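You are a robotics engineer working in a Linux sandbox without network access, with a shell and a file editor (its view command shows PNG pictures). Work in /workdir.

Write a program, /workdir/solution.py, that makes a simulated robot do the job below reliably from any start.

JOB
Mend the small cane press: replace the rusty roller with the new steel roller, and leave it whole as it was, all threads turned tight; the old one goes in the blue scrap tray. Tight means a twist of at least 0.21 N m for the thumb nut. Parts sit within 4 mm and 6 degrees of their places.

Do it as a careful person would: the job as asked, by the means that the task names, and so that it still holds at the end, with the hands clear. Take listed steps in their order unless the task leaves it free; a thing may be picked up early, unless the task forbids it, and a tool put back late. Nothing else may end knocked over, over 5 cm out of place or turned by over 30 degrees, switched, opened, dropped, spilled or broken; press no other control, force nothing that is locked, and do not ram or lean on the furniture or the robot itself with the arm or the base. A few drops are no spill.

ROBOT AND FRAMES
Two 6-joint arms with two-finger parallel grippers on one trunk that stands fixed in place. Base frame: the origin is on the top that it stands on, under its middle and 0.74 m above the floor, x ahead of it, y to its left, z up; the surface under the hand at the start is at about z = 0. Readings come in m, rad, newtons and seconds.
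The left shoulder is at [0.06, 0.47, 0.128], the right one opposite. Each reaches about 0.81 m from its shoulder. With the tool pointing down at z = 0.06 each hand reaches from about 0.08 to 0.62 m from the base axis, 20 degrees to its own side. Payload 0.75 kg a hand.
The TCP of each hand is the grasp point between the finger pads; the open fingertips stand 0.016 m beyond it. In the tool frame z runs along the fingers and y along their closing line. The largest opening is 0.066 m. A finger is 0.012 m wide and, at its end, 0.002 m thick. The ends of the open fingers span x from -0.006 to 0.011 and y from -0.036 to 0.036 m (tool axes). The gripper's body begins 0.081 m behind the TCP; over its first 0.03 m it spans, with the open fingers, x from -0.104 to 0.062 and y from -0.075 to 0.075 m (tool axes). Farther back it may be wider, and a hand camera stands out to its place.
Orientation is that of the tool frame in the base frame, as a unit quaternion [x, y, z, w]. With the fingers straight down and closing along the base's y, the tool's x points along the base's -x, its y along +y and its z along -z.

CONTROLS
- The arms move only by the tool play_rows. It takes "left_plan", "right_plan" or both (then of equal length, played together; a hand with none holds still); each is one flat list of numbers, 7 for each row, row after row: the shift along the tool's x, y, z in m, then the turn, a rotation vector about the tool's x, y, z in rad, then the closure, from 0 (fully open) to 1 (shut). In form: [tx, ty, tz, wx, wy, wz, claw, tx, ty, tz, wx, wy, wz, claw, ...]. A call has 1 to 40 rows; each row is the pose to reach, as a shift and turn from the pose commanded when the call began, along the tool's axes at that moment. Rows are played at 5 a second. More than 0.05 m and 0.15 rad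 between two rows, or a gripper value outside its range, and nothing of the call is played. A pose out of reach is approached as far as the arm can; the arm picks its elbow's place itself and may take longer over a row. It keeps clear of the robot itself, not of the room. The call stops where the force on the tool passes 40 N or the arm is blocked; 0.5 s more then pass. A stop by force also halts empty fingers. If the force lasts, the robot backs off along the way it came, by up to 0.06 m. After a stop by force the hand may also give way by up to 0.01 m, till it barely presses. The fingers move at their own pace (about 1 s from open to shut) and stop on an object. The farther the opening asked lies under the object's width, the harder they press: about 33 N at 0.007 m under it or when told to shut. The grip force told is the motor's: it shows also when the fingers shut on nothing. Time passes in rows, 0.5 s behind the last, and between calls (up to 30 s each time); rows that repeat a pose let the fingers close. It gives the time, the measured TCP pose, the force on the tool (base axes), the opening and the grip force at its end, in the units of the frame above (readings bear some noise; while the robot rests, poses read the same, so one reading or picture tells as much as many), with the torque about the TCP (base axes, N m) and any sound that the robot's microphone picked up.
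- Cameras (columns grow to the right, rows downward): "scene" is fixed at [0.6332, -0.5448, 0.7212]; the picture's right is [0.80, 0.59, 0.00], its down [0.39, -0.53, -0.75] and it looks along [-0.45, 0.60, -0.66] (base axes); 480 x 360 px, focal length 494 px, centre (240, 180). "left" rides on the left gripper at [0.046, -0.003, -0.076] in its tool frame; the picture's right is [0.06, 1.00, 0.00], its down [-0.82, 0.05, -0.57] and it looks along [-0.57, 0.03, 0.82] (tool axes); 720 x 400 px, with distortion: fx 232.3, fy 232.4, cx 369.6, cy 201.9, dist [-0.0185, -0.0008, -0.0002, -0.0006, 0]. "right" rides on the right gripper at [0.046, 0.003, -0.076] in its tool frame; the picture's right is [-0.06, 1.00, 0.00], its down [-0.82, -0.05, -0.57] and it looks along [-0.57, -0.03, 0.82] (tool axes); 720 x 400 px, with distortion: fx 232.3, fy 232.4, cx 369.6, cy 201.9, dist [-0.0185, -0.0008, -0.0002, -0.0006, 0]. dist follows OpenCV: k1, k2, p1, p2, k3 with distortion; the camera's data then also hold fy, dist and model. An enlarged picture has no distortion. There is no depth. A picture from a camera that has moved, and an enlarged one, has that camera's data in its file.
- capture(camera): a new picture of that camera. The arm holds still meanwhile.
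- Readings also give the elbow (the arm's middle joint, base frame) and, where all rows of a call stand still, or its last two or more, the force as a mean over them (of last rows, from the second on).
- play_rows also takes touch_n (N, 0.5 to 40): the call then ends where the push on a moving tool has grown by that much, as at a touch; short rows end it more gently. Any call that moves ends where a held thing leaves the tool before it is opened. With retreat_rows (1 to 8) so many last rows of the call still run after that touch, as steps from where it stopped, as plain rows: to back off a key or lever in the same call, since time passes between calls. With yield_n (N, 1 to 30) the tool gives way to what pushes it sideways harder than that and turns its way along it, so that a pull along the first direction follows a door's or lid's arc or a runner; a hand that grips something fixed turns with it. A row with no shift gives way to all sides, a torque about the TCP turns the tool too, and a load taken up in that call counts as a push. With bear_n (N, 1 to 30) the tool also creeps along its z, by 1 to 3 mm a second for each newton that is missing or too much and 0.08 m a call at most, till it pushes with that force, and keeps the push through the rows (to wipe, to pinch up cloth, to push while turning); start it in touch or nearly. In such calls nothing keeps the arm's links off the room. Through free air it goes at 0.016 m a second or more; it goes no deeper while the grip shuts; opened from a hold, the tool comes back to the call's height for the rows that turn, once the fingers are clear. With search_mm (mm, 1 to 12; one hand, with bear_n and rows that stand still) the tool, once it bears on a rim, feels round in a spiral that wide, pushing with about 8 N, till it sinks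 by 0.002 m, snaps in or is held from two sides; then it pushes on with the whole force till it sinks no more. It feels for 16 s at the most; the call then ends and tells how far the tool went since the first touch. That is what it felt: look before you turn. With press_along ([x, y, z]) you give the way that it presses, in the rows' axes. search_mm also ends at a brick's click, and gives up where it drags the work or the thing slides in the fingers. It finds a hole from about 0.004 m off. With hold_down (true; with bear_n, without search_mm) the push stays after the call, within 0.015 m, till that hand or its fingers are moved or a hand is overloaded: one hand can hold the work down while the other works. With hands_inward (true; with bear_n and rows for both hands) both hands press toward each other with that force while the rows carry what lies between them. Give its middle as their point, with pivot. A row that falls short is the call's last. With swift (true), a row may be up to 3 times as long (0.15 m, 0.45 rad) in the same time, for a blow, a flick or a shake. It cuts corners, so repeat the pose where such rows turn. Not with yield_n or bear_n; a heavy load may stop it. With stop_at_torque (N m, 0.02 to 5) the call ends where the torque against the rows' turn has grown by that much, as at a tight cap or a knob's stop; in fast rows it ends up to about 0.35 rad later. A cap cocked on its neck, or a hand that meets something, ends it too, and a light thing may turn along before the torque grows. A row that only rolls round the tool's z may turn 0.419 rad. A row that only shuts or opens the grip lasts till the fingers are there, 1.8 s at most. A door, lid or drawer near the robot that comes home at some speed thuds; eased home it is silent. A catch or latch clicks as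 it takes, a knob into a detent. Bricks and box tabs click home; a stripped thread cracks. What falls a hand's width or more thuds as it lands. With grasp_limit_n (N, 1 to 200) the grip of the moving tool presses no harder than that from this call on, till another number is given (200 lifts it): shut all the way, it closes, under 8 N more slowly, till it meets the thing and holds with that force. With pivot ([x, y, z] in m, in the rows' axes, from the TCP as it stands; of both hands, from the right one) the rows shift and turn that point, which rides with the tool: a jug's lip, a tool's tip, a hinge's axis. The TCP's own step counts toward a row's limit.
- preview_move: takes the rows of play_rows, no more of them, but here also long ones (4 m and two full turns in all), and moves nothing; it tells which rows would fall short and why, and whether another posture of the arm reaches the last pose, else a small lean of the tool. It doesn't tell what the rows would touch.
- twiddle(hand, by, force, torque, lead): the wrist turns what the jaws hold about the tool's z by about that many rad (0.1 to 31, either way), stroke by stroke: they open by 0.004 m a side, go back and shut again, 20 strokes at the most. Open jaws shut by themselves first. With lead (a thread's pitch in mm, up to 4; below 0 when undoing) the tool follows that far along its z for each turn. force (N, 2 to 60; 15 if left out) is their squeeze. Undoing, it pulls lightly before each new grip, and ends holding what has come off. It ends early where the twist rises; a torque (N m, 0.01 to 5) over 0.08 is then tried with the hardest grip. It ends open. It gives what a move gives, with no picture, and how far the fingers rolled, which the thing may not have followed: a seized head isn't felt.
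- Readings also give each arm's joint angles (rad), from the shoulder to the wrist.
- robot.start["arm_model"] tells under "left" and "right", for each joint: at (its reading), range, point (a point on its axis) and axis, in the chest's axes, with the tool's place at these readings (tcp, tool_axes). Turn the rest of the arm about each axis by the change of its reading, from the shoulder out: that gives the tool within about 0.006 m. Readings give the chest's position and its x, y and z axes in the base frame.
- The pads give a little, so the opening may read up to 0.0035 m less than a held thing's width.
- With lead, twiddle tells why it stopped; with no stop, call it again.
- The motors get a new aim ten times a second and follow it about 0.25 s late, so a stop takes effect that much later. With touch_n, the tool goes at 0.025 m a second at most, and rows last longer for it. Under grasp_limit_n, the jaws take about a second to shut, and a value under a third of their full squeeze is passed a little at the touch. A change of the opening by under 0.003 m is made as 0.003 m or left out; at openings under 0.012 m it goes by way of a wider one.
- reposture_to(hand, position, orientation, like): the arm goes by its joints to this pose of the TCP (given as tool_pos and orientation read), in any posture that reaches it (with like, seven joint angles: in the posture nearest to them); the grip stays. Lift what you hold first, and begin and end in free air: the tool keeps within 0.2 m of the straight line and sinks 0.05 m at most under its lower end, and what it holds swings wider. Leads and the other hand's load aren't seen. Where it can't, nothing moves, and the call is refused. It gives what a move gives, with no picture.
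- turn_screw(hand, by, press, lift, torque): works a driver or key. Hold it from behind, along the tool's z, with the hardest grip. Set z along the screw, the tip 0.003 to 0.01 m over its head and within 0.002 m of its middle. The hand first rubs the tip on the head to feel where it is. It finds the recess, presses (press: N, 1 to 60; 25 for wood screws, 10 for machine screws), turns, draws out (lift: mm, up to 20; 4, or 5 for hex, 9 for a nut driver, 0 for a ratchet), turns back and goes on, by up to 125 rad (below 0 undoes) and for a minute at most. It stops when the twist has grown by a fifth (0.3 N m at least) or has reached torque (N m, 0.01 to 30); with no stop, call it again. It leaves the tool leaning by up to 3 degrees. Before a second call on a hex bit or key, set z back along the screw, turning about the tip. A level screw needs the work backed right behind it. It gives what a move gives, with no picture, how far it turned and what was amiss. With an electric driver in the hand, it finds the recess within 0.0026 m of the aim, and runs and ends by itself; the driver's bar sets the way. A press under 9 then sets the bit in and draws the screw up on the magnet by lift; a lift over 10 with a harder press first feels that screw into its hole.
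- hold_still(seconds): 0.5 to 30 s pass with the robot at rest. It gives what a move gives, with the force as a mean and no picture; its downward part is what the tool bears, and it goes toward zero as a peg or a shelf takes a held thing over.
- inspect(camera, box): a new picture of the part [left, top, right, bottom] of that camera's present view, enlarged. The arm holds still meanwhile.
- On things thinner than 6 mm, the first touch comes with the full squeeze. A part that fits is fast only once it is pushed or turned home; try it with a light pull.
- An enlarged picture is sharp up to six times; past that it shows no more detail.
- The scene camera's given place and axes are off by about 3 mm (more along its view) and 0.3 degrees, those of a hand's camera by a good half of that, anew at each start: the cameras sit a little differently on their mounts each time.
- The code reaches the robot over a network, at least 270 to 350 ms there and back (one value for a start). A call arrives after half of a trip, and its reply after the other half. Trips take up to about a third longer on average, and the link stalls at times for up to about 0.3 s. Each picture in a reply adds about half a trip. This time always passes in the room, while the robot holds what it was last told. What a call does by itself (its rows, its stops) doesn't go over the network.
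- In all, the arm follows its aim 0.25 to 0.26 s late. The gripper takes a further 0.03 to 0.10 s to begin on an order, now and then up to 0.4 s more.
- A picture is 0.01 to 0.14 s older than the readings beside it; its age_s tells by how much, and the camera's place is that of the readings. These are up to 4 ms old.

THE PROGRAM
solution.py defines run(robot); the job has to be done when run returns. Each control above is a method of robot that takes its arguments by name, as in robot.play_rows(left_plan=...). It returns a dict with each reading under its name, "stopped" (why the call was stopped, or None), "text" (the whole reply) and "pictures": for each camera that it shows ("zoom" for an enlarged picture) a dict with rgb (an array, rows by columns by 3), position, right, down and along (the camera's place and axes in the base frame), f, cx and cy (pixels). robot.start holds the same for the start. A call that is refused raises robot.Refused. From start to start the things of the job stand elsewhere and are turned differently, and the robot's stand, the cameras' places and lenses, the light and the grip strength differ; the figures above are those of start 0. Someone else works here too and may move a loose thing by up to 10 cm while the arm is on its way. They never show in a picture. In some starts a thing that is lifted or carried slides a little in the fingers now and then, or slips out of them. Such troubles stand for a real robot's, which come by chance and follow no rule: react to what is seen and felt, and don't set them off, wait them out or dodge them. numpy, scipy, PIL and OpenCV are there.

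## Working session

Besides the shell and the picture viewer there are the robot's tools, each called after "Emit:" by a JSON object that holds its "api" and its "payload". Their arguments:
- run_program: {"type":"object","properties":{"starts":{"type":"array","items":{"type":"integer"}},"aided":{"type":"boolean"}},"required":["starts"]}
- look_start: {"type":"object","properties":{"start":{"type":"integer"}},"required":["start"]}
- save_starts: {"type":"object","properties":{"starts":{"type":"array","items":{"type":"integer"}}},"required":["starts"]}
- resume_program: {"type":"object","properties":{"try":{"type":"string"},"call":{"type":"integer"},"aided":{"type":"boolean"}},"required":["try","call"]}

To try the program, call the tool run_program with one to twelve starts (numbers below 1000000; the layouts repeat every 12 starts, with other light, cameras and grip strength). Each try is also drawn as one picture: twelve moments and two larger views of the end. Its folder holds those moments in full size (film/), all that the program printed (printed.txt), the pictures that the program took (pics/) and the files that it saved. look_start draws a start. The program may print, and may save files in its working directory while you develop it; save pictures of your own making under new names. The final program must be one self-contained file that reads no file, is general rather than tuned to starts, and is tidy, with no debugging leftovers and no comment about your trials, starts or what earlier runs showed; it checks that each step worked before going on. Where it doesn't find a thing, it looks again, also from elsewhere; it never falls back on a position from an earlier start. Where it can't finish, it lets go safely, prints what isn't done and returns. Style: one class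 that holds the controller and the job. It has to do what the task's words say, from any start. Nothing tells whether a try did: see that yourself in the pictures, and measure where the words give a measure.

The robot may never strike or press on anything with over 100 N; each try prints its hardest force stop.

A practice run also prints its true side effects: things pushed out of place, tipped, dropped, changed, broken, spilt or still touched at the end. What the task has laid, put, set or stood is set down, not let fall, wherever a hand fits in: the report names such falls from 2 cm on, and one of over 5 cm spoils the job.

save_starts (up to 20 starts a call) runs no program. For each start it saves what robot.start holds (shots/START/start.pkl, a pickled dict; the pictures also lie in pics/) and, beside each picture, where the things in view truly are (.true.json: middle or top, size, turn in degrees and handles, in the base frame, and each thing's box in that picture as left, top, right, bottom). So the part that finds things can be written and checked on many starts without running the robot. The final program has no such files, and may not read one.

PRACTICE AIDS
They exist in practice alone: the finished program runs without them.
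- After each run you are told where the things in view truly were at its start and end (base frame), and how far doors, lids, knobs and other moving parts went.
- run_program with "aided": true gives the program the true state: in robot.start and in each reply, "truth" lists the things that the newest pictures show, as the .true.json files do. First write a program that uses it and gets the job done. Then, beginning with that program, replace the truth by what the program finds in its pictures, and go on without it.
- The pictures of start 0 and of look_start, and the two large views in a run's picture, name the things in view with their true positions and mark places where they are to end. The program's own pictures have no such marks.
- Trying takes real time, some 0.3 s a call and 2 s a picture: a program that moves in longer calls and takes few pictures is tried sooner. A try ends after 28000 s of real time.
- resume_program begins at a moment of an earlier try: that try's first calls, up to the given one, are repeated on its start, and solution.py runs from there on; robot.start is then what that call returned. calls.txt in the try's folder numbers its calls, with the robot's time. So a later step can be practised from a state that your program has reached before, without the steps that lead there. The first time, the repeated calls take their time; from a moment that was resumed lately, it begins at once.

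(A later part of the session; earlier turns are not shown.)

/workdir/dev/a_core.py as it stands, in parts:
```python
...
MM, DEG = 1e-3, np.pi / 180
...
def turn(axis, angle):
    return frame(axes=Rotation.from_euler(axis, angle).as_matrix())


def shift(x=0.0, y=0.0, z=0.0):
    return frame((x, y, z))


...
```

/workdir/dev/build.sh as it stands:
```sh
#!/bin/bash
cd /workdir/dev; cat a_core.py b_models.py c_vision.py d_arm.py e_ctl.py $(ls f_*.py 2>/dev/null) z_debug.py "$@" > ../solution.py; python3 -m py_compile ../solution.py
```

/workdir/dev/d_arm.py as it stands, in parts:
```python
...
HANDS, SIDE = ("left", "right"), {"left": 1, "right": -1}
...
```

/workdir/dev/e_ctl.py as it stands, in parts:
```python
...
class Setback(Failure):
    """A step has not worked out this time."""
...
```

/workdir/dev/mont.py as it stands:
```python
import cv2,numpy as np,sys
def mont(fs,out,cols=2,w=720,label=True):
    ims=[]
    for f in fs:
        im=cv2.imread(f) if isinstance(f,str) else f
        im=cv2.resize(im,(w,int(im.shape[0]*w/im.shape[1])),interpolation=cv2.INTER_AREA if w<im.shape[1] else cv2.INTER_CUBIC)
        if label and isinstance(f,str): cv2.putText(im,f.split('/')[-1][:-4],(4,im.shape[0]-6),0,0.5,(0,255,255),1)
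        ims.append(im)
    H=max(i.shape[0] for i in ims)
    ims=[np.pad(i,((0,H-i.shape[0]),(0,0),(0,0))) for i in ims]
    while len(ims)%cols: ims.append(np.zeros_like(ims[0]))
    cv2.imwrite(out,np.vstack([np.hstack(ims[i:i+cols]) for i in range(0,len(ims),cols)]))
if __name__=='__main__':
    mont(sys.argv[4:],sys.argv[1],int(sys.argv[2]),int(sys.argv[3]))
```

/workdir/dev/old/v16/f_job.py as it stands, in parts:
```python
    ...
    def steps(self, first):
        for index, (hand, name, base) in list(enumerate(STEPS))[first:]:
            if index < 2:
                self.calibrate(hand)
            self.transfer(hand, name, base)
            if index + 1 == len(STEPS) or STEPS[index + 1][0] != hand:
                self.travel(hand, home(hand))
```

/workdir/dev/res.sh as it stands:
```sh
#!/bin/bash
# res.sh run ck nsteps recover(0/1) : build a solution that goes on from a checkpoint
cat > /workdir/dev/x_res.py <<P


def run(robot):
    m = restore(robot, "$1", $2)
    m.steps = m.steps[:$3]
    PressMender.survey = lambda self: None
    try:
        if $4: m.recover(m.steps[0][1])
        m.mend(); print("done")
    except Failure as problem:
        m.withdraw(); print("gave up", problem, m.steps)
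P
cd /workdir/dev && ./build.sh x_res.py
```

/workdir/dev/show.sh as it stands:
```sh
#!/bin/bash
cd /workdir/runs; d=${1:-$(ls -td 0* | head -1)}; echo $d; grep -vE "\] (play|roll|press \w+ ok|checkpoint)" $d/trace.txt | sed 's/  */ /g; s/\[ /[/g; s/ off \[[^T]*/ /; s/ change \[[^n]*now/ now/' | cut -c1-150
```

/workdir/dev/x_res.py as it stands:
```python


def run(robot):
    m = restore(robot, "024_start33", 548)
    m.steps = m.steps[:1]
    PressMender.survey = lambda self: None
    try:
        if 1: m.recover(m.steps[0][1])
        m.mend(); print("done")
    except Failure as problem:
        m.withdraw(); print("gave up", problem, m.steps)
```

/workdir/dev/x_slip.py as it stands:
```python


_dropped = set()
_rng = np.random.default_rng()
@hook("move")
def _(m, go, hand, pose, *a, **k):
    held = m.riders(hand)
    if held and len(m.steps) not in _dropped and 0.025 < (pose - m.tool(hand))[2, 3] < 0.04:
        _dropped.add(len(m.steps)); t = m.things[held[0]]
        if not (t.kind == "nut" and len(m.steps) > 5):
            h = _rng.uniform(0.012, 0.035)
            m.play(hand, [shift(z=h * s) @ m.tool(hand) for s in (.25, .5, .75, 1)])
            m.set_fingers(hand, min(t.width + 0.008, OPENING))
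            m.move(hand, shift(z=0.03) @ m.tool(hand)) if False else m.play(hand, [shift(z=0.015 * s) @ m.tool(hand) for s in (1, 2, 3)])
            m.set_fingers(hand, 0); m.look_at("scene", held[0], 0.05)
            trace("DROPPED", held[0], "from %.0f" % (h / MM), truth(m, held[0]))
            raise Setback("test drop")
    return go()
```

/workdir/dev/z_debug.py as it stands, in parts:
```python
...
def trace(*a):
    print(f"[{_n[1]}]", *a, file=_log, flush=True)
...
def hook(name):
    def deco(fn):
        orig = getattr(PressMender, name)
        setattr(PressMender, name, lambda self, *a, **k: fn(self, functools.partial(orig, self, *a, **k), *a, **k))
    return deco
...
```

```bash
cd /workdir/dev; ./res.sh 024_start33 548 1 1 && echo built
```

```text
built
```

Emit:
{"api": "resume_program", "payload": {"try": "024_start33", "call": 548, "aided": true}}

```text
start 33: the program ran to its end; ended at 1515 s after 151 calls; force stops 0; side effects: none; picture: runs/026_start33/film.png
truly, at the start (base frame, m): new steel roller middle [0.222, -0.238, 0.036], turned 83.0 degrees; dark top roller middle [0.22, -0.047, 0.116], turned 90.0 degrees; press bridge middle [0.22, -0.05, 0.15], turned 90.0 degrees; thumb nut middle [0.244, -0.108, 0.162], turned 90.0 degrees; thumb nut middle [0.196, 0.008, 0.162], turned 90.0 degrees; rusty roller middle [0.22, -0.047, 0.066], turned 90.0 degrees; blue scrap tray inside top [0.122, 0.238, 0.004], turned 89.0 degrees; roller rest middle [0.144, -0.234, 0.021], turned 83.0 degrees; blue scrap tray middle [0.122, 0.238, 0.018], turned 89.0 degrees
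truly, at the end (base frame, m): new steel roller middle [0.22, -0.046, 0.066], turned 90.0 degrees; dark top roller middle [0.22, -0.047, 0.116], turned 90.0 degrees; press bridge middle [0.22, -0.05, 0.15], turned 90.0 degrees; thumb nut middle [0.244, -0.108, 0.162], turned 114.0 degrees; thumb nut middle [0.325, 0.073, 0.012], turned 60.0 degrees; rusty roller middle [0.122, 0.234, 0.027], turned 89.0 degrees; blue scrap tray inside top [0.122, 0.238, 0.004], turned 89.0 degrees; roller rest middle [0.143, -0.237, 0.021], turned 83.0 degrees; blue scrap tray middle [0.122, 0.238, 0.018], turned 89.0 degrees
done
```

```bash
cd /workdir/dev; ./show.sh 026_start33 | cut -c1-135 | head -44; ./res.sh 024_start29 560 1 1 && echo built
```

```text
026_start33
[554] sight right front nut REJECTED fit 0.12 least 0.05 paint 0.03 len 98 at [23.6 -57.7 151.3] yaw -0.6 T[78 -125 16]/77/90 T[105 123
[554] sight right front nut fit 0.75 least 0.74 paint 0.99 len 149 at [57. -121. 15.7] yaw 76.5 T[78 -125 16]/77/90 T[105 123 12]/60/0
[555] sight right front nut fit 0.62 least 0.51 paint 0.98 len 469 at [89.9 -128.1 16.1] yaw -103.4 T[78 -125 16]/77/90 T[105 123 12]/6
[555] sight right front nut fit 0.60 least 0.47 paint 0.97 len 464 at [89.7 -128.7 18.5] yaw -103.7 T[78 -125 16]/77/90 T[105 123 12]/6
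[558] sight right front nut fit 0.42 least 0.34 paint 0.95 len 570 at [88.1 -128.1 19.3] yaw -103.9 T[78 -125 16]/77/90 T[105 123 12]/6
[560] sight right front nut fit 0.52 least 0.47 paint 0.97 len 668 at [90.3 -129.1 17. ] yaw -104.2 T[78 -125 16]/77/90 T[105 123 12]/6
[566] held front nut fit 0.54 least 0.51 n 5 now [6.4 -0.1 6.1] tilt 89.7 at [87.4 -132.1 182.6] T[75 -128 181]/77/90 T[105 123 12]/60/
[571] held front nut fit 0.53 least 0.50 n 5 now [6.4 0. 6.1] tilt 89.6 at [106.7 -133.9 33.7] T[100 -144 32]/150/90 T[105 123 12]/60/0
[575] ended front nut 1.4 [107.9 -133.9 16.9] T[101 -144 16]/150/90 T[105 123 12]/60/0
[579] sight right front nut fit 0.60 least 0.53 paint 0.90 len 640 at [105.6 -133.7 18.2] yaw -31.1 T[100 -143 16]/150/90 T[105 123 12]
[583] sight right front nut fit 0.60 least 0.54 paint 0.95 len 533 at [105.1 -133.7 17.9] yaw -30.7 T[100 -143 16]/150/90 T[105 123 12]
[585] sight right front nut fit 0.69 least 0.64 paint 0.98 len 627 at [106.2 -134.3 17.4] yaw -30.6 T[100 -143 16]/150/90 T[105 123 12]
[597] held front nut fit 0.33 least 0.30 n 25 now [9.7 0. 4.2] tilt 66.0 at [103.5 -135.7 180. ] T[99 -142 178]/151/90 T[105 123 12]/60
[602] held front nut fit 0.32 least 0.31 n 25 now [9.7 0. 4.2] tilt 66.0 at [107.4 -134.6 23.3] T[103 -139 28]/136/47 T[105 123 12]/60/
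[606] ended front nut 3.5 [105.6 -133.7 9.5] T[102 -138 14]/136/47 T[105 123 12]/60/0
[610] sight right front nut fit 0.54 least 0.46 paint 0.97 len 349 at [106. -132.4 8.6] yaw -24.0 T[101 -139 14]/136/49 T[105 123 12]/6
[614] sight right front nut fit 0.76 least 0.73 paint 0.99 len 490 at [105.2 -132.4 7.8] yaw -23.8 T[101 -139 14]/136/49 T[105 123 12]/
[616] sight right front nut fit 0.82 least 0.72 paint 0.97 len 503 at [105.6 -132. 8.2] yaw -23.9 T[101 -139 14]/136/49 T[105 123 12]/6
[622] held front nut fit 0.93 least 0.93 n 5 now [2.8 0. 0.8] tilt 22.3 at [103.8 -134.7 174.7] T[100 -141 181]/136/49 T[105 123 12]/60
[627] held front nut fit 0.96 least 0.96 n 5 now [2.8 0. 0.8] tilt 22.5 at [106.8 -132.9 17.4] T[107 -132 29]/120/2 T[105 123 12]/60/0
[631] ended front nut 0.6 [105.9 -134. 0.6] T[106 -133 12]/120/2 T[105 123 12]/60/0
[635] sight right front nut fit 0.86 least 0.85 paint 0.97 len 459 at [105.3 -134.6 1.1] yaw -30.4 T[106 -133 12]/120/0 T[105 123 12]/6
[639] sight right front nut fit 0.82 least 0.80 paint 0.97 len 452 at [105. -135.2 2. ] yaw -30.4 T[106 -133 12]/120/0 T[105 123 12]/60
[641] sight right front nut fit 0.78 least 0.75 paint 0.99 len 534 at [105.7 -134.8 1.4] yaw -30.4 T[106 -133 12]/120/0 T[105 123 12]/6
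[647] held front nut fit 0.69 least 0.67 n 5 now [-1.2 0. -0.5] tilt 0.7 at [103.7 -136.1 166.2] T[105 -135 178]/120/0 T[105 123 12]/60
[654] held front nut fit 0.68 least 0.67 n 5 now [-1.2 0. -0.4] tilt 0.6 at [24.3 -57.9 187.5] T[25 -58 200]/120/0 T[105 123 12]/60/0
[661] ended front nut 0.2 [23.9 -58.2 157.7] T[24 -58 169]/120/0 T[105 123 12]/60/0
[680] * play_rows t=1479 ['stopped in row 10 (right hand): the torque grew by the amount asked; the commanded pose is now the measured 
[694] tightened front nut 0.40 calls 14
[697] sight right front nut fit 0.72 least 0.72 paint 0.97 len 557 at [23.5 -58.4 150.4] yaw -6.3 T[24 -58 162]/114/0 T[105 123 12]/60/
built
```

```bash
cd /workdir/dev; rm -f KEEP; cat > x_move.py <<'E'


_moved = set()
_rng2 = np.random.default_rng()
@hook("hover")
def _(m, go, hand, pose, *a, **k):
    if m.parking and len(m.steps) not in _moved:
        _, name, base = m.steps[0]; t = m.things[name]
        target = base if t.base in HANDS and base in ("rest", "tray") else t.base if t.base == "rest" else None
        if target:
            _moved.add(len(m.steps)); f = m.things[target]; ang = _rng2.uniform(0, 6.28); d = _rng2.uniform(0.02, 0.1)
            old = f.pose; f.pose = shift(d * np.cos(ang), d * np.sin(ang)) @ old @ turn("z", _rng2.uniform(-.3, .3))
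            trace("MISLED", target, "by %.0f" % (d / MM))
            raise Setback("test move %d" % len(m.steps))
    return go()
E
./build.sh x_slip.py x_move.py && echo ok; df -h /workdir | tail -1
```

```text
ok
/dev/vda        252G  6.1G   76G   8% /
```

Emit:
{"api": "run_program", "payload": {"starts": [0,2,3,7,8,10], "aided": true}}

```text
start 0: the program ran to its end; ended at 963 s after 422 calls; force stops 1, the hardest at 44 N; side effects: none; picture: runs/027_start0/film.png
truly, at the start (base frame, m): new steel roller middle [0.174, -0.241, 0.036], turned 66.0 degrees; dark top roller middle [0.22, 0.003, 0.116], turned 90.0 degrees; press bridge middle [0.22, 0.0, 0.15], turned 90.0 degrees; thumb nut middle [0.244, -0.058, 0.162], turned 90.0 degrees; thumb nut middle [0.196, 0.058, 0.162], turned 90.0 degrees; rusty roller middle [0.22, 0.003, 0.066], turned 90.0 degrees; blue scrap tray inside top [0.196, 0.25, 0.004], turned 90.0 degrees; blue scrap tray middle [0.196, 0.25, 0.018], turned 90.0 degrees; roller rest middle [0.1, -0.215, 0.021], turned 66.0 degrees
truly, at the end (base frame, m): new steel roller middle [0.174, -0.241, 0.036], turned 66.0 degrees; dark top roller middle [0.103, -0.21, 0.038], turned 66.0 degrees; press bridge middle [0.34, 0.001, 0.026], turned 90.0 degrees; thumb nut middle [0.322, -0.128, 0.012], turned 30.0 degrees; thumb nut middle [0.33, 0.128, 0.012], turned 60.0 degrees; rusty roller middle [0.298, 0.502, 0.023], turned -179.0 degrees; blue scrap tray inside top [0.196, 0.259, 0.004], turned 90.0 degrees; blue scrap tray middle [0.196, 0.259, 0.018], turned 90.0 degrees
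Gave up because the tray is not found. Not done: rusty roller to the tray, new roller to the press, top roller to the press, bridge to the press, front nut to the press, back nut to the press

start 2: the program ran to its end; ended at 1885 s after 851 calls; force stops 0; side effects: none; picture: runs/027_start2/film.png
truly, at the start (base frame, m): new steel roller middle [0.112, -0.22, 0.036], turned 96.0 degrees; dark top roller middle [0.17, 0.003, 0.116], turned 90.0 degrees; press bridge middle [0.17, 0.0, 0.15], turned 90.0 degrees; thumb nut middle [0.194, -0.058, 0.162], turned 90.0 degrees; thumb nut middle [0.146, 0.058, 0.162], turned 90.0 degrees; rusty roller middle [0.17, 0.003, 0.066], turned 90.0 degrees; blue scrap tray inside top [0.22, 0.292, 0.004], turned 83.0 degrees; blue scrap tray middle [0.22, 0.292, 0.018], turned 83.0 degrees; roller rest middle [0.035, -0.234, 0.021], turned 96.0 degrees
truly, at the end (base frame, m): new steel roller middle [0.17, 0.004, 0.066], turned 90.0 degrees; dark top roller middle [0.17, 0.004, 0.116], turned 90.0 degrees; press bridge middle [0.17, 0.0, 0.15], turned 90.0 degrees; thumb nut middle [0.194, -0.058, 0.162], turned -95.0 degrees; thumb nut middle [0.146, 0.058, 0.162], turned 17.0 degrees; rusty roller middle [0.223, 0.291, 0.027], turned 83.0 degrees; blue scrap tray inside top [0.22, 0.292, 0.004], turned 83.0 degrees; blue scrap tray middle [0.22, 0.292, 0.018], turned 83.0 degrees
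The press is mended and the rusty roller lies in the scrap tray.

start 3: the program ran to its end; ended at 1697 s after 759 calls; force stops 0; side effects: none; picture: runs/027_start3/film.png
truly, at the start (base frame, m): new steel roller middle [0.206, -0.275, 0.036], turned 87.0 degrees; dark top roller middle [0.17, -0.047, 0.116], turned 90.0 degrees; press bridge middle [0.17, -0.05, 0.15], turned 90.0 degrees; thumb nut middle [0.194, -0.108, 0.162], turned 90.0 degrees; thumb nut middle [0.146, 0.008, 0.162], turned 90.0 degrees; rusty roller middle [0.17, -0.047, 0.066], turned 90.0 degrees; blue scrap tray inside top [0.156, 0.195, 0.004], turned 88.0 degrees; roller rest middle [0.127, -0.276, 0.021], turned 87.0 degrees; blue scrap tray middle [0.156, 0.195, 0.018], turned 88.0 degrees
truly, at the end (base frame, m): new steel roller middle [0.17, -0.047, 0.066], turned 90.0 degrees; dark top roller middle [0.17, -0.046, 0.116], turned 90.0 degrees; press bridge middle [0.169, -0.05, 0.15], turned 90.0 degrees; thumb nut middle [0.194, -0.108, 0.162], turned 25.0 degrees; thumb nut middle [0.146, 0.008, 0.162], turned 19.0 degrees; rusty roller middle [0.157, 0.196, 0.027], turned 88.0 degrees; blue scrap tray inside top [0.155, 0.196, 0.004], turned 87.0 degrees; roller rest middle [0.125, -0.278, 0.021], turned 86.0 degrees; blue scrap tray middle [0.155, 0.196, 0.018], turned 87.0 degrees
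The press is mended and the rusty roller lies in the scrap tray.

start 7: the program ran to its end; ended at 2095 s after 888 calls; force stops 0; side effects: none; picture: runs/027_start7/film.png
truly, at the start (base frame, m): new steel roller middle [0.25, -0.265, 0.036], turned 74.0 degrees; dark top roller middle [0.17, 0.003, 0.116], turned 90.0 degrees; press bridge middle [0.17, 0.0, 0.15], turned 90.0 degrees; thumb nut middle [0.194, -0.058, 0.162], turned 90.0 degrees; thumb nut middle [0.146, 0.058, 0.162], turned 90.0 degrees; rusty roller middle [0.17, 0.003, 0.066], turned 90.0 degrees; blue scrap tray inside top [0.209, 0.265, 0.004], turned 85.0 degrees; blue scrap tray middle [0.209, 0.265, 0.018], turned 85.0 degrees; roller rest middle [0.174, -0.248, 0.021], turned 74.0 degrees
truly, at the end (base frame, m): new steel roller middle [0.17, 0.004, 0.066], turned 90.0 degrees; dark top roller middle [0.17, 0.004, 0.116], turned 90.0 degrees; press bridge middle [0.171, -0.001, 0.15], turned 90.0 degrees; thumb nut middle [0.194, -0.058, 0.162], turned -5.0 degrees; thumb nut middle [0.222, 0.134, 0.012], turned -12.0 degrees; rusty roller middle [0.21, 0.265, 0.027], turned 85.0 degrees; blue scrap tray inside top [0.209, 0.265, 0.004], turned 85.0 degrees; blue scrap tray middle [0.209, 0.265, 0.018], turned 85.0 degrees; roller rest middle [0.174, -0.248, 0.021], turned 74.0 degrees
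Gave up because the back nut is not found. Not done: back nut to the press

start 8: the program ran to its end; ended at 1714 s after 778 calls; force stops 3, the hardest at 40 N; side effects: none; picture: runs/027_start8/film.png
truly, at the start (base frame, m): new steel roller middle [0.276, -0.288, 0.036], turned 89.0 degrees; dark top roller middle [0.17, -0.047, 0.116], turned 90.0 degrees; press bridge middle [0.17, -0.05, 0.15], turned 90.0 degrees; thumb nut middle [0.194, -0.108, 0.162], turned 90.0 degrees; thumb nut middle [0.146, 0.008, 0.162], turned 90.0 degrees; rusty roller middle [0.17, -0.047, 0.066], turned 90.0 degrees; blue scrap tray inside top [0.119, 0.22, 0.004], turned 72.0 degrees; roller rest middle [0.198, -0.293, 0.021], turned 89.0 degrees; blue scrap tray middle [0.119, 0.22, 0.018], turned 72.0 degrees
truly, at the end (base frame, m): new steel roller middle [0.17, -0.045, 0.066], turned 90.0 degrees; dark top roller middle [0.17, -0.045, 0.116], turned 90.0 degrees; press bridge middle [0.17, -0.05, 0.15], turned 90.0 degrees; thumb nut middle [0.194, -0.108, 0.162], turned 56.0 degrees; thumb nut middle [0.146, 0.008, 0.162], turned -72.0 degrees; rusty roller middle [0.117, 0.221, 0.027], turned 72.0 degrees; blue scrap tray inside top [0.119, 0.22, 0.004], turned 72.0 degrees; roller rest middle [0.197, -0.294, 0.021], turned 89.0 degrees; blue scrap tray middle [0.119, 0.22, 0.018], turned 72.0 degrees
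The press is mended and the rusty roller lies in the scrap tray.

start 10: the program ran to its end; ended at 2486 s after 935 calls; force stops 1, the hardest at 40 N; side effects: none; picture: runs/027_start10/film.png
truly, at the start (base frame, m): new steel roller middle [0.238, -0.248, 0.036], turned 89.0 degrees; dark top roller middle [0.17, -0.047, 0.116], turned 90.0 degrees; press bridge middle [0.17, -0.05, 0.15], turned 90.0 degrees; thumb nut middle [0.194, -0.108, 0.162], turned 90.0 degrees; thumb nut middle [0.146, 0.008, 0.162], turned 90.0 degrees; rusty roller middle [0.17, -0.047, 0.066], turned 90.0 degrees; blue scrap tray inside top [0.157, 0.248, 0.004], turned 68.0 degrees; roller rest middle [0.16, -0.251, 0.021], turned 89.0 degrees; blue scrap tray middle [0.157, 0.248, 0.018], turned 68.0 degrees
truly, at the end (base frame, m): new steel roller middle [0.17, -0.046, 0.066], turned 90.0 degrees; dark top roller middle [0.17, -0.047, 0.116], turned 90.0 degrees; press bridge middle [0.17, -0.051, 0.15], turned 90.0 degrees; thumb nut middle [0.194, -0.108, 0.162], turned 129.0 degrees; thumb nut middle [0.273, 0.073, 0.012], turned 60.0 degrees; rusty roller middle [0.161, 0.246, 0.027], turned 68.0 degrees; blue scrap tray inside top [0.157, 0.248, 0.004], turned 68.0 degrees; blue scrap tray middle [0.157, 0.248, 0.018], turned 68.0 degrees; roller rest middle [0.115, -0.254, 0.021], turned 84.0 degrees
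Gave up because the front nut does not get tight. Not done: front nut to the press, back nut to the press
```

```bash
cd /workdir/runs; for s in 0 7 10 8; do echo "== $s"; grep -E "SETBACK|DROPPED|MISLED|stopped in" 027_start$s/trace.txt | grep -v "test \(drop\|move\)" | grep -v "torque grew" | sed 's/  */ /g' | cut -c1-125 | head -34; done
```

```text
== 0
[159] DROPPED bridge from 32 T[ 0 0 150]/90/0
[209] DROPPED top roller from 19 T[ 0 2 116]/90/14
[231] MISLED rest by 24
[237] SETBACK the rest has moved T[ -43 -258 237]/71/88
[276] DROPPED rusty roller from 31 T[ 0 5 66]/90/12
[298] MISLED tray by 98
[304] SETBACK the tray has moved T[ 40 385 236]/94/15
[321] SETBACK the rusty roller does not go down to its place T[-22 331 48]/91/34
[339] SETBACK the rusty roller does not go down to its place T[-22 324 44]/92/28
[345] SETBACK the tray is not where it was T[ 70 361 244]/91/49
[420] * play_rows t=954 ['stops so far: 1, the hardest at 44 N', 'stopped in row 1 (left hand): the force on the tool passed 
== 7
[183] DROPPED bridge from 30 T[ 0 0 150]/90/0
[233] DROPPED top roller from 23 T[ 0 2 116]/90/1
[255] MISLED rest by 58
[261] SETBACK the rest is not where it was T[ 95 -236 240]/84/2
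[305] DROPPED rusty roller from 16 T[ 0 5 66]/90/1
[327] MISLED tray by 23
[333] SETBACK the tray has moved T[106 312 230]/98/5
[358] MISLED rest by 39
[366] SETBACK the rest has moved T[ 80 -265 36]/74/0
[373] SETBACK the new roller is not where it was T[ 80 -265 36]/74/0
[397] DROPPED new roller from 30 T[ 82 -263 36]/75/14
[461] MISLED rest by 22
[468] SETBACK the rest has moved T[ 5 -242 38]/74/1
[486] DROPPED top roller from 15 T[ 6 -243 38]/74/90
[557] DROPPED bridge from 21 T[110 3 26]/90/0
[616] DROPPED front nut from 13 T[ 103 -124 12]/28/0 T[112 112 12]/61/0
[703] DROPPED back nut from 25 T[ 24 -58 162]/-5/0 T[ 96 134 16]/39/90
[740] SETBACK the back nut is not where it was 
[778] SETBACK the back nut has missed its stud T[ 24 -58 162]/-5/0 T[-24 58 171]/-30/179
[802] SETBACK the fingers did not close on the back nut T[ 24 -58 162]/-5/0 T[ 52 134 12]/-12/180
[810] SETBACK there is no room to grip the back nut T[ 24 -58 162]/-5/0 T[ 52 134 12]/-12/180
== 10
[164] DROPPED bridge from 14 T[ 0 0 150]/90/0
[220] DROPPED top roller from 33 T[ 0 3 116]/90/9
[242] MISLED rest by 29
[284] DROPPED rusty roller from 33 T[ 0 4 66]/90/0
[306] MISLED tray by 68
[312] SETBACK the tray is not where it was T[ -9 369 235]/66/9
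[341] MISLED rest by 48
[349] SETBACK the rest is not where it was T[ 74 -196 36]/88/25
[361] SETBACK the rest is not where it was T[ 74 -196 36]/88/25
[374] SETBACK the rest is not where it was T[ 74 -196 36]/88/25
[402] DROPPED new roller from 32 T[ 62 -201 36]/87/35
[412] SETBACK the rest has moved T[ 62 -201 36]/87/35
[425] * play_rows t=888 ['stops so far: 1, the hardest at 40 N', 'stopped in row 3 (right hand): the force on the tool passed
[425] SETBACK the right hand was stopped on its way T[ 62 -201 36]/87/34
[492] MISLED rest by 74
[499] SETBACK the rest is not where it was T[ -1 -199 38]/85/123
[528] DROPPED top roller from 18 T[ -25 -202 38]/85/89
[591] DROPPED bridge from 13 T[120 -8 26]/89/0
[651] DROPPED front nut from 22 T[ 94 -161 12]/-89/180 T[103 123 12]/60/0
[689] SETBACK the front nut has missed its stud T[ 24 -59 173]/-30/179 T[103 123 12]/60/0
[710] SETBACK the fingers did not close on the front nut T[ 24 -58 165]/-132/179 T[103 123 12]/60/0
[756] SETBACK the front nut does not get tight T[ 24 -58 162]/-74/180 T[103 123 12]/60/0
[799] SETBACK the front nut does not get tight T[ 24 -58 163]/-20/180 T[103 123 12]/60/0
[842] SETBACK the front nut does not get tight T[ 25 -58 162]/32/180 T[103 123 12]/60/0
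[887] SETBACK the front nut does not get tight T[ 25 -58 165]/85/180 T[103 123 12]/60/0
[930] SETBACK the front nut does not get tight T[ 24 -58 162]/129/180 T[103 123 12]/60/0
== 8
[160] DROPPED bridge from 25 T[ 0 -1 150]/90/0
[210] DROPPED top roller from 13 T[ 0 2 116]/90/2
[231] MISLED rest by 75
[237] SETBACK the rest is not where it was T[ 74 -206 236]/99/4
[282] DROPPED rusty roller from 32 T[ 0 4 66]/90/0
[302] * play_rows t=626 ['stops so far: 1, the hardest at 40 N', 'stopped in row 13 (left hand): the force on the tool passed
[302] SETBACK the left hand was stopped on its way T[ 0 3 142]/90/3
[304] * play_rows t=630 ['stops so far: 2, the hardest at 40 N', 'stopped in row 8 (left hand): the force on the tool passed 
[304] SETBACK in recover the left hand was stopped on its way
[306] * play_rows t=635 ['stops so far: 3, the hardest at 40 N', 'stopped in row 8 (left hand): the force on the tool passed 
[306] SETBACK in recover the left hand was stopped on its way
[309] MISLED tray by 31
[315] SETBACK the tray is not where it was T[ 12 322 238]/88/7
[343] MISLED rest by 31
[351] SETBACK the rest has moved T[ 106 -238 36]/89/0
[369] DROPPED new roller from 24 T[ 109 -240 36]/89/153
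[433] MISLED rest by 82
[440] SETBACK the rest is not where it was T[ 27 -237 38]/89/96
[461] DROPPED top roller from 33 T[ 28 -239 38]/89/65
[524] DROPPED bridge from 27 T[115 2 26]/88/0
[576] DROPPED front nut from 26 T[ 113 -128 12]/60/0 T[105 129 12]/60/0
[654] DROPPED back nut from 32 T[ 24 -58 162]/56/0 T[ 94 124 14]/61/48
```

```bash
cd /workdir/dev; ./show.sh 027_start0 | awk -F'[][]' '$2>=290 && $2<=372' | cut -c1-140; cd ../runs/027_start0; ls s30* s31* s34* s35* | head -20 | tr '\n' ' '
```

```text
[291] sight left rusty roller fit 0.76 least 0.39 paint 0.82 len 810 at [-0.2 0.5 66.2] yaw -0.2 T[0 5 66]/90/12
[298] held rusty roller fit 0.89 least 0.89 n 5 now [3.7 -0. -2.6] tilt 2.4 at [-1.7 1.4 209.3] T[-2 4 209]/90/11
[298] MISLED tray by 98
[298] SETBACK test move 6 T[-2 4 209]/90/11
[301] held rusty roller fit 0.88 least 0.87 n 5 now [3.7 -0. -2.6] tilt 2.3 at [-1.1 0.7 206.9] T[-1 4 207]/90/11
[304] sight left tray fit 0.35 least 0.07 paint 0.33 len 399 at [-22.9 337.9 0. ] yaw -0.4 T[-24 250 18]/90/0
[304] SETBACK the tray has moved T[40 385 236]/94/15
[307] held rusty roller fit 0.87 least 0.87 n 5 now [3.8 -0.1 -3.6] tilt 3.3 at [38.6 381.9 238.6] T[39 385 236]/94/14
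[309] sight left tray fit 0.32 least 0.04 paint 0.31 len 423 at [-23.1 336.1 0.1] yaw -0.5 T[-24 250 18]/90/0
[312] held rusty roller fit 0.86 least 0.82 n 5 now [3.3 -0.2 -5. ] tilt 5.3 at [-24.9 335.6 79.6] T[-25 338 77]/90/16
[320] held rusty roller fit 0.64 least 0.57 n 25 now [0.2 -0.3 -9.3] tilt -25.2 at [-21.7 328.9 49. ] T[-22 332 48]/91/34
[321] ended rusty roller 21.4 [-21.7 328.9 49. ] T[-22 331 48]/91/34
[321] SETBACK the rusty roller does not go down to its place T[-22 331 48]/91/34
[324] held rusty roller fit 0.69 least 0.69 n 5 now [0.2 -0.2 -9.5] tilt -24.5 at [-23.2 329.7 187.7] T[-23 332 187]/91/34
[327] sight left tray fit 0.34 least 0.06 paint 0.32 len 433 at [-23.3 329.7 0.2] yaw -0.3 T[-24 256 18]/90/0
[330] held rusty roller fit 0.78 least 0.73 n 5 now [0.3 -0.1 -9.6] tilt -23.7 at [-23. 323.7 77.3] T[-23 326 74]/90/14
[338] held rusty roller fit 0.15 least 0.15 n 25 now [0.3 -0.1 -9.6] tilt -23.7 at [-21.4 324.1 43. ] T[-23 324 45]/91/29
[339] ended rusty roller 15.2 [-21.4 324.1 43. ] T[-22 324 44]/92/28
[339] SETBACK the rusty roller does not go down to its place T[-22 324 44]/92/28
[342] held rusty roller fit 0.16 least 0.15 n 25 now [0.3 -0.1 -9.6] tilt -23.7 at [-23.4 326.8 181.6] T[-23 326 183]/91/28
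[345] sight left tray REJECTED fit 0.15 least 0.15 paint 0.00 len 469 at [-21.2 328.8 0.3] yaw -0.5 T[-24 259 18]/90/0
[345] SETBACK the tray is not where it was T[70 361 244]/91/49
[348] held rusty roller fit 0.17 least 0.14 n 25 now [0.3 -0.1 -9.6] tilt -23.7 at [70.7 362.6 243. ] T[71 361 245]/91/49
[350] sight left tray REJECTED fit 0.96 least 0.96 paint 0.00 len 34 at [52.1 326.2 0.2] yaw 0.9 T[-24 259 18]/90/0
[352] sight left tray REJECTED fit 0.92 least 0.92 paint 0.00 len 36 at [16. 356. 0.2] yaw -0.3 T[-24 259 18]/90/0
[354] sight left tray REJECTED fit 0.96 least 0.96 paint 0.00 len 34 at [88.7 236.2 0.1] yaw 24.0 T[-24 259 18]/90/0
[356] sight left tray REJECTED fit 0.95 least 0.95 paint 0.00 len 33 at [3.6 141.9 0.1] yaw 156.0 T[-24 259 18]/90/0
[358] sight left tray REJECTED fit 0.19 least 0.17 paint 0.00 len 30 at [183.8 66. 0.2] yaw 143.9 T[-24 259 18]/90/0
[360] sight left tray REJECTED fit 0.41 least 0.38 paint 0.00 len 29 at [5.4 -120.3 1.2] yaw 72.6 T[-24 259 18]/90/0
[362] sight left tray REJECTED fit 0.88 least 0.26 paint 0.00 len 51 at [31.6 -101. -0.5] yaw 161.2 T[-24 259 18]/90/0
[367] sight right tray REJECTED fit 0.17 least 0.16 paint 0.09 len 285 at [-144.1 127.5 0.1] yaw 141.0 T[-24 259 18]/90/0
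[369] sight right tray REJECTED fit 0.40 least 0.36 paint 0.00 len 411 at [220.7 121.2 0. ] yaw 89.9 T[-24 259 18]/90/0
[371] sight right tray REJECTED fit 0.27 least 0.24 paint 0.00 len 292 at [-57.1 -95.1 0.1] yaw 133.1 T[-24 259 18]/90/0
s301_076_heldrustyroller_88.jpg s304_077_tray_35.jpg s307_078_heldrustyroller_87.jpg s309_079_tray_32.jpg s312_080_heldrustyroller_85.jpg s342_086_heldrustyroller_15.jpg s345_087_tray_15.jpg s348_088_heldrustyroller_16.jpg s350_089_tray_95.jpg s352_090_tray_91.jpg s354_091_tray_95.jpg s356_092_tray_95.jpg s358_093_tray_18.jpg 
```

```bash
cd /workdir/runs/027_start0; python3 ../../dev/mont.py /tmp/b.png 3 460 s304* s309* s342* s350* s354* s367* && echo made; cd ..; echo tray-sightings; cat 0{17,18,24,27}_start*/trace.txt | grep -E "sight (left|right) tray  fit" | grep least | awk '{for(i=1;i<=NF;i++){if($i=="fit")f=$(i+1);if($i=="least")l=$(i+1);if($i=="paint")p=$(i+1);if($i=="len")n=$(i+1)};printf "%s/%s/%s/%s  ",f,l,p,n}'; echo; cat 018_start*/trace.txt | grep -E "sight (left|right) tray  fit" | awk '{for(i=1;i<=NF;i++){if($i=="fit")f=$(i+1);if($i=="paint")p=$(i+1);if($i=="len")n=$(i+1)};printf "%s/%s/%s  ",f,p,n}'
```

```text
made
tray-sightings
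0.95/0.90/0.81/462  0.81/0.63/0.58/1007  0.95/0.93/0.97/399  0.78/0.66/0.64/1006  0.96/0.94/0.98/433  0.86/0.69/0.69/1003  0.96/0.96/0.95/409  0.80/0.60/0.71/1004  0.96/0.85/0.96/327  0.64/0.24/0.59/1015  0.73/0.64/0.76/337  0.73/0.55/0.69/1065  0.35/0.07/0.33/399  0.32/0.04/0.31/423  0.34/0.06/0.32/433  0.97/0.97/0.98/415  0.99/0.98/0.98/613  0.99/0.98/0.98/613  0.97/0.96/0.99/411  0.70/0.65/0.78/961  1.00/0.98/0.94/330  0.96/0.95/0.97/403  0.70/0.66/0.65/977  0.30/0.16/0.22/469  0.92/0.78/0.95/120  0.92/0.77/0.96/184  0.80/0.38/0.95/181  0.94/0.91/0.98/411  0.78/0.66/0.67/1088  0.99/0.83/0.90/297  0.96/0.95/0.96/409  0.78/0.70/0.65/984  1.00/1.00/0.92/180  1.00/1.00/0.91/250  1.00/1.00/0.91/250  0.95/0.91/0.97/424  0.75/0.63/0.63/1000  
0.95/0.90/442  0.89/0.66/996  0.96/0.97/420  0.81/0.63/1016  0.96/0.96/423  0.80/0.64/929  0.97/0.80/463  0.76/0.54/1189  0.89/0.99/445  0.77/0.73/1015  0.98/0.98/475  0.83/0.81/994  0.97/0.91/429  0.83/0.44/982  0.91/0.88/354  0.83/0.85/1018  0.97/0.99/438  0.78/0.78/996  0.93/0.88/442  0.83/0.57/1026  0.94/0.94/387  0.80/0.70/997  0.94/0.97/439  0.79/0.66/999  
```

View /tmp/b.png

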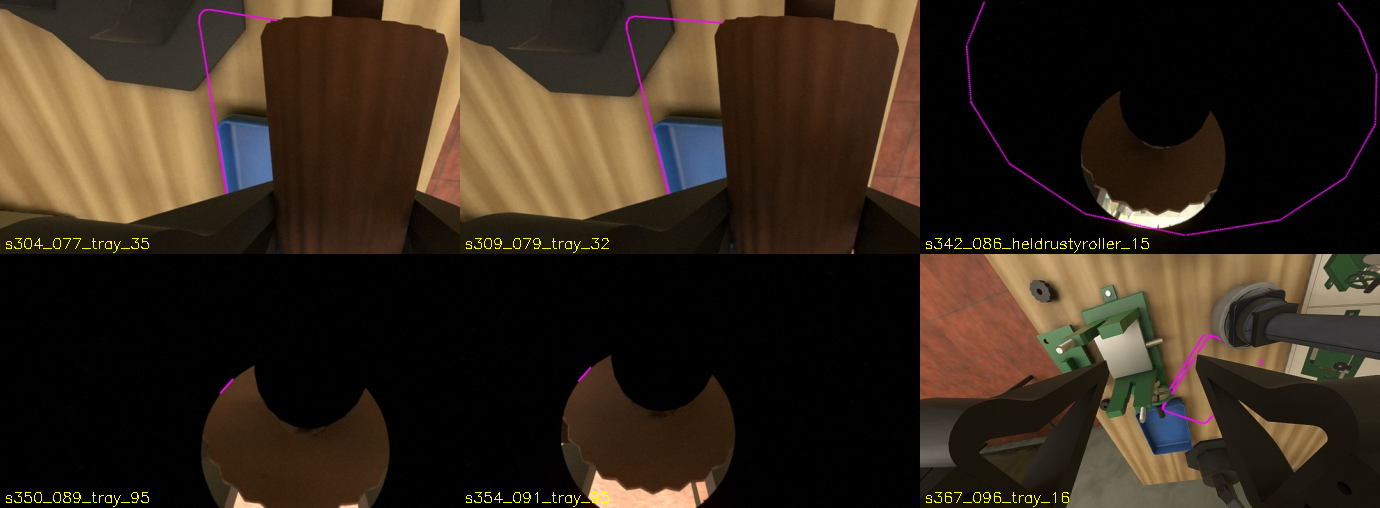

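```bash
cd /workdir/dev; ./show.sh 027_start10 | awk -F'[][]' '$2>=341 && $2<=446' | cut -c1-130; grep -E "^\[42[2-6]\] play" ../runs/027_start10/trace.txt | cut -c1-170; echo; ./show.sh 027_start8 | awk -F'[][]' '$2>=288 && $2<=310' | grep -v "\*" | cut -c1-130;  grep -E "^\[(29[6-9]|30[0-9])\] play" ../runs/027_start8/trace.txt | sed 's/  */ /g' | cut -c1-170
```

```text
[341] MISLED rest by 48
[341] SETBACK test move 5 T[74 -196 36]/88/25
[349] sight right rest REJECTED fit 0.15 least 0.08 paint 0.30 len 2743 at [61.8 -169.7 -0.4] yaw -14.1 T[-7 -199 21]/88/0
[349] SETBACK the rest is not where it was T[74 -196 36]/88/25
[354] sight right rest fit 0.57 least 0.53 paint 0.69 len 1633 at [-5.5 -197.6 0.9] yaw -1.9 T[-7 -199 21]/88/0
[355] sight right rest fit 0.59 least 0.57 paint 0.70 len 2330 at [-5.5 -197.6 1.1] yaw -1.9 T[-7 -199 21]/88/0
[355] sight right rest fit 0.58 least 0.56 paint 0.70 len 2324 at [-5.5 -197.6 1.2] yaw -1.9 T[-7 -199 21]/88/0
[358] sight right rest fit 0.56 least 0.47 paint 0.72 len 2884 at [-5.7 -197.7 1.2] yaw -2.0 T[-7 -199 21]/88/0
[359] sight right new roller fit 0.43 least 0.27 paint 0.51 len 633 at [70.5 -197.5 37.2] yaw -2.1 T[74 -196 36]/88/25
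[361] sight right rest fit 0.49 least 0.28 paint 0.60 len 1740 at [-4.6 -197.4 2. ] yaw -2.3 T[-7 -199 21]/88/0
[361] SETBACK the rest is not where it was T[74 -196 36]/88/25
[367] sight right rest fit 0.63 least 0.60 paint 0.76 len 1728 at [-5.8 -198.2 0.8] yaw -2.0 T[-7 -199 21]/88/0
[368] sight right rest fit 0.67 least 0.61 paint 0.77 len 2237 at [-5.8 -197.9 0.8] yaw -2.1 T[-7 -199 21]/88/0
[368] sight right rest fit 0.68 least 0.65 paint 0.76 len 2253 at [-5.7 -197.9 1.1] yaw -2.1 T[-7 -199 21]/88/0
[371] sight right rest fit 0.58 least 0.51 paint 0.69 len 2903 at [-5.8 -197.9 1.3] yaw -2.0 T[-7 -199 21]/88/0
[372] sight right new roller fit 0.42 least 0.31 paint 0.51 len 640 at [70.7 -197.7 37.2] yaw -2.2 T[74 -196 36]/88/25
[374] sight right rest fit 0.52 least 0.28 paint 0.60 len 1672 at [-5. -199.9 1.5] yaw -2.2 T[-7 -199 21]/88/0
[374] SETBACK the rest is not where it was T[74 -196 36]/88/25
[380] sight right rest fit 0.62 least 0.61 paint 0.76 len 1755 at [-6. -197.8 0.8] yaw -2.0 T[-7 -199 21]/88/0
[381] sight right rest fit 0.65 least 0.61 paint 0.76 len 2317 at [-5.9 -198. 0.8] yaw -2.0 T[-7 -199 21]/88/0
[381] sight right rest fit 0.67 least 0.65 paint 0.76 len 2304 at [-5.9 -198. 1.1] yaw -2.0 T[-7 -199 21]/88/0
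[384] sight right rest fit 0.56 least 0.49 paint 0.70 len 2891 at [-5.9 -197.9 0.9] yaw -2.0 T[-7 -199 21]/88/0
[385] sight right new roller fit 0.44 least 0.33 paint 0.53 len 637 at [70.7 -197.5 36.7] yaw -2.1 T[74 -196 36]/88/25
[387] sight right rest fit 0.53 least 0.34 paint 0.58 len 1736 at [-4.8 -197.1 1.3] yaw -2.2 T[-7 -199 21]/88/0
[388] sight right new roller fit 0.48 least 0.32 paint 0.53 len 783 at [71.9 -199.8 36.9] yaw -2.3 T[74 -196 36]/88/25
[402] DROPPED new roller from 32 T[62 -201 36]/87/35
[402] SETBACK test drop T[62 -201 36]/87/35
[408] sight right new roller none T[62 -201 36]/87/35
[408] sight right new roller fit 0.47 least 0.34 paint 0.54 len 381 at [73.8 -203.3 37.3] yaw -3.0 T[62 -201 36]/87/35
[408] sight right new roller none T[62 -201 36]/87/35
[409] sight right new roller fit 0.79 least 0.57 paint 0.56 len 647 at [62.2 -204.9 38. ] yaw -3.1 T[62 -201 36]/87/35
[412] sight right rest fit 0.50 least 0.42 paint 0.69 len 2899 at [10.8 -200.8 0.2] yaw -3.0 T[-19 -200 21]/87/0
[412] SETBACK the rest has moved T[62 -201 36]/87/35
[418] sight right rest fit 0.45 least 0.33 paint 0.69 len 2912 at [10.8 -200.7 0.8] yaw -3.0 T[-19 -200 21]/87/0
[419] sight right new roller fit 0.39 least 0.27 paint 0.46 len 619 at [74.6 -205.6 37.6] yaw -2.2 T[62 -201 36]/87/35
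[421] sight right rest fit 0.41 least 0.38 paint 0.66 len 2385 at [9.9 -200.6 -1.1] yaw -3.4 T[-19 -200 21]/87/0
[422] sight right new roller fit 0.46 least 0.39 paint 0.49 len 753 at [67.5 -205.4 36.3] yaw -3.1 T[62 -201 36]/87/35
[425] * play_rows t=888 ['stops so far: 1, the hardest at 40 N', 'stopped in row 3 (right hand): the force on the tool passed its 
[425] SETBACK the right hand was stopped on its way T[62 -201 36]/87/34
[426] * play_rows t=890 ['stops so far: 1, the hardest at 40 N']
[427] * play_rows t=891 ['stops so far: 1, the hardest at 40 N']
[428] * play_rows t=896 ['stops so far: 1, the hardest at 40 N']
[429] * play_rows t=897 ['stops so far: 1, the hardest at 40 N']
[430] * play_rows t=899 ['stops so far: 1, the hardest at 40 N']
[431] * play_rows t=901 ['stops so far: 1, the hardest at 40 N']
[432] sight right rest fit 0.50 least 0.40 paint 0.72 len 3032 at [10.6 -200.7 0.5] yaw -3.0 T[-19 -200 21]/87/0
[433] sight right new roller fit 0.42 least 0.27 paint 0.55 len 623 at [57.8 -203. 37.8] yaw -3.2 T[62 -201 36]/87/35
[434] * play_rows t=906 ['stops so far: 1, the hardest at 40 N']
[435] sight right rest fit 0.34 least 0.33 paint 0.63 len 2328 at [11.3 -200.8 0.4] yaw -4.8 T[-19 -200 21]/87/0
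[436] sight right new roller fit 0.49 least 0.37 paint 0.47 len 771 at [59.4 -205. 37.6] yaw -3.3 T[62 -201 36]/87/35
[437] * play_rows t=910 ['stops so far: 1, the hardest at 40 N']
[438] * play_rows t=912 ['stops so far: 1, the hardest at 40 N']
[439] * play_rows t=914 ['stops so far: 1, the hardest at 40 N']
[440] * play_rows t=915 ['stops so far: 1, the hardest at 40 N']
[441] * play_rows t=917 ['stops so far: 1, the hardest at 40 N']
[442] * play_rows t=918 ['stops so far: 1, the hardest at 40 N']
[443] * play_rows t=920 ['stops so far: 1, the hardest at 40 N']
[444] * play_rows t=921 ['stops so far: 1, the hardest at 40 N']
[445] * play_rows t=923 ['stops so far: 1, the hardest at 40 N']
[446] * play_rows t=925 ['stops so far: 1, the hardest at 40 N']
[423] play right 2 to [  67.8 -199.5   80.3] miss [-1.2 -0.4 -0.2] [ 0.1  0.  -0.3] F [0.9, -0.7, 6.1] gap 64.0 at [  68.3 -198.3   80.5]
[424] play right 8 to [  67.8 -199.5   37.3] miss [-2.3 -5.6 -5.6] [ 1.  -0.4 -0.2] F [7.1, 1.2, 19.3] gap 63.2 at [  73.5 -197.4   42.9]
[425] play right 1 to [  67.8 -199.5   37.3] miss [-2.4 -5.6 -5.5] [ 1.  -0.7 -0.2] F [3.9, 2.5, 5.4] gap 63.4 at [  73.6 -197.3   42.8]

[288] sight left rusty roller fit 0.84 least 0.66 paint 0.74 len 304 at [0.3 0.2 65.4] yaw 0.5 T[0 4 66]/90/0
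[288] sight left rusty roller REJECTED fit 0.52 least 0.21 paint 0.12 len 80 at [68.5 -241.1 36.7] yaw -0.5 T[0 4 66]/90/0
[288] sight left rusty roller REJECTED fit 0.33 least 0.17 paint 0.17 len 99 at [128. -122.5 23.6] yaw -144.5 T[0 4 66]/90/0
[289] sight left rusty roller fit 0.85 least 0.53 paint 0.77 len 450 at [-0. -0.7 65. ] yaw 0.3 T[0 4 66]/90/0
[293] sight left rusty roller fit 0.80 least 0.48 paint 0.75 len 455 at [-0. -0.8 64.6] yaw 0.5 T[0 4 66]/90/0
[297] sight left rusty roller fit 0.73 least 0.36 paint 0.82 len 785 at [-0.2 -0.2 65.9] yaw 0.5 T[0 4 66]/90/0
[302] SETBACK the left hand was stopped on its way T[0 3 142]/90/3
[304] SETBACK in recover the left hand was stopped on its way
[306] SETBACK in recover the left hand was stopped on its way
[309] held rusty roller fit 0.82 least 0.80 n 5 now [4.7 -0. -2.6] tilt 4.0 at [-1.7 3.6 194.1] T[-2 7 193]/90/11
[309] MISLED tray by 31
[309] SETBACK test move 6 T[-2 7 193]/90/11
[298] play left 1 to [ 0. -1.7 110. ] miss [ 0.6 -0.1 2.2] [0. 0.5 0. ] F [4.0, -18.0, 3.1] gap 64.1 at [ -0.1 -1.1 107.8]
[299] play left 7 to [ 0. -1.7 67. ] miss [-0.6 0.3 -0.3] [-0. 0.1 0.3] F [-0.5, -2.1, 3.4] gap 64.1 at [ 0.4 -2.3 67.3]
[301] play left 5 to [ 0.5 -2. 94.9] miss [ 0.6 -0.3 12.2] [ 0.4 0.9 -0.1] F [-0.1, -1.4, -11.9] gap 41.0 at [ 0.1 -1.4 82.7]
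[302] play left 13 to [ 0.1 -1.4 210. ] miss [-3. 0.7 68.9] [ 0.2 0.2 -0.2] F [-2.7, 10.2, -7.4] gap 41.0 at [ 0.4 -3.3 141.1]
[304] play left 10 to [ 0.4 -1.9 210. ] miss [-2. -0.1 73. ] [ 0.1 -0.2 0.2] F [-2.0, 9.3, -5.7] gap 41.0 at [ -0.4 -1.8 137. ]
[306] play left 10 to [ -1.3 -1.5 210. ] miss [-2. 0.3 74.7] [ 0.2 -0. -0. ] F [-3.3, 15.2, -7.5] gap 41.0 at [ -2.2 -1.5 135.3]
[308] play left 10 to [ -2.1 -1.6 210. ] miss [ 0.9 0.8 17.5] [-1.6 -8.2 -0.1] F [5.1, -22.5, 0.1] gap 41.0 at [ -1.6 -0.2 192.5]
```

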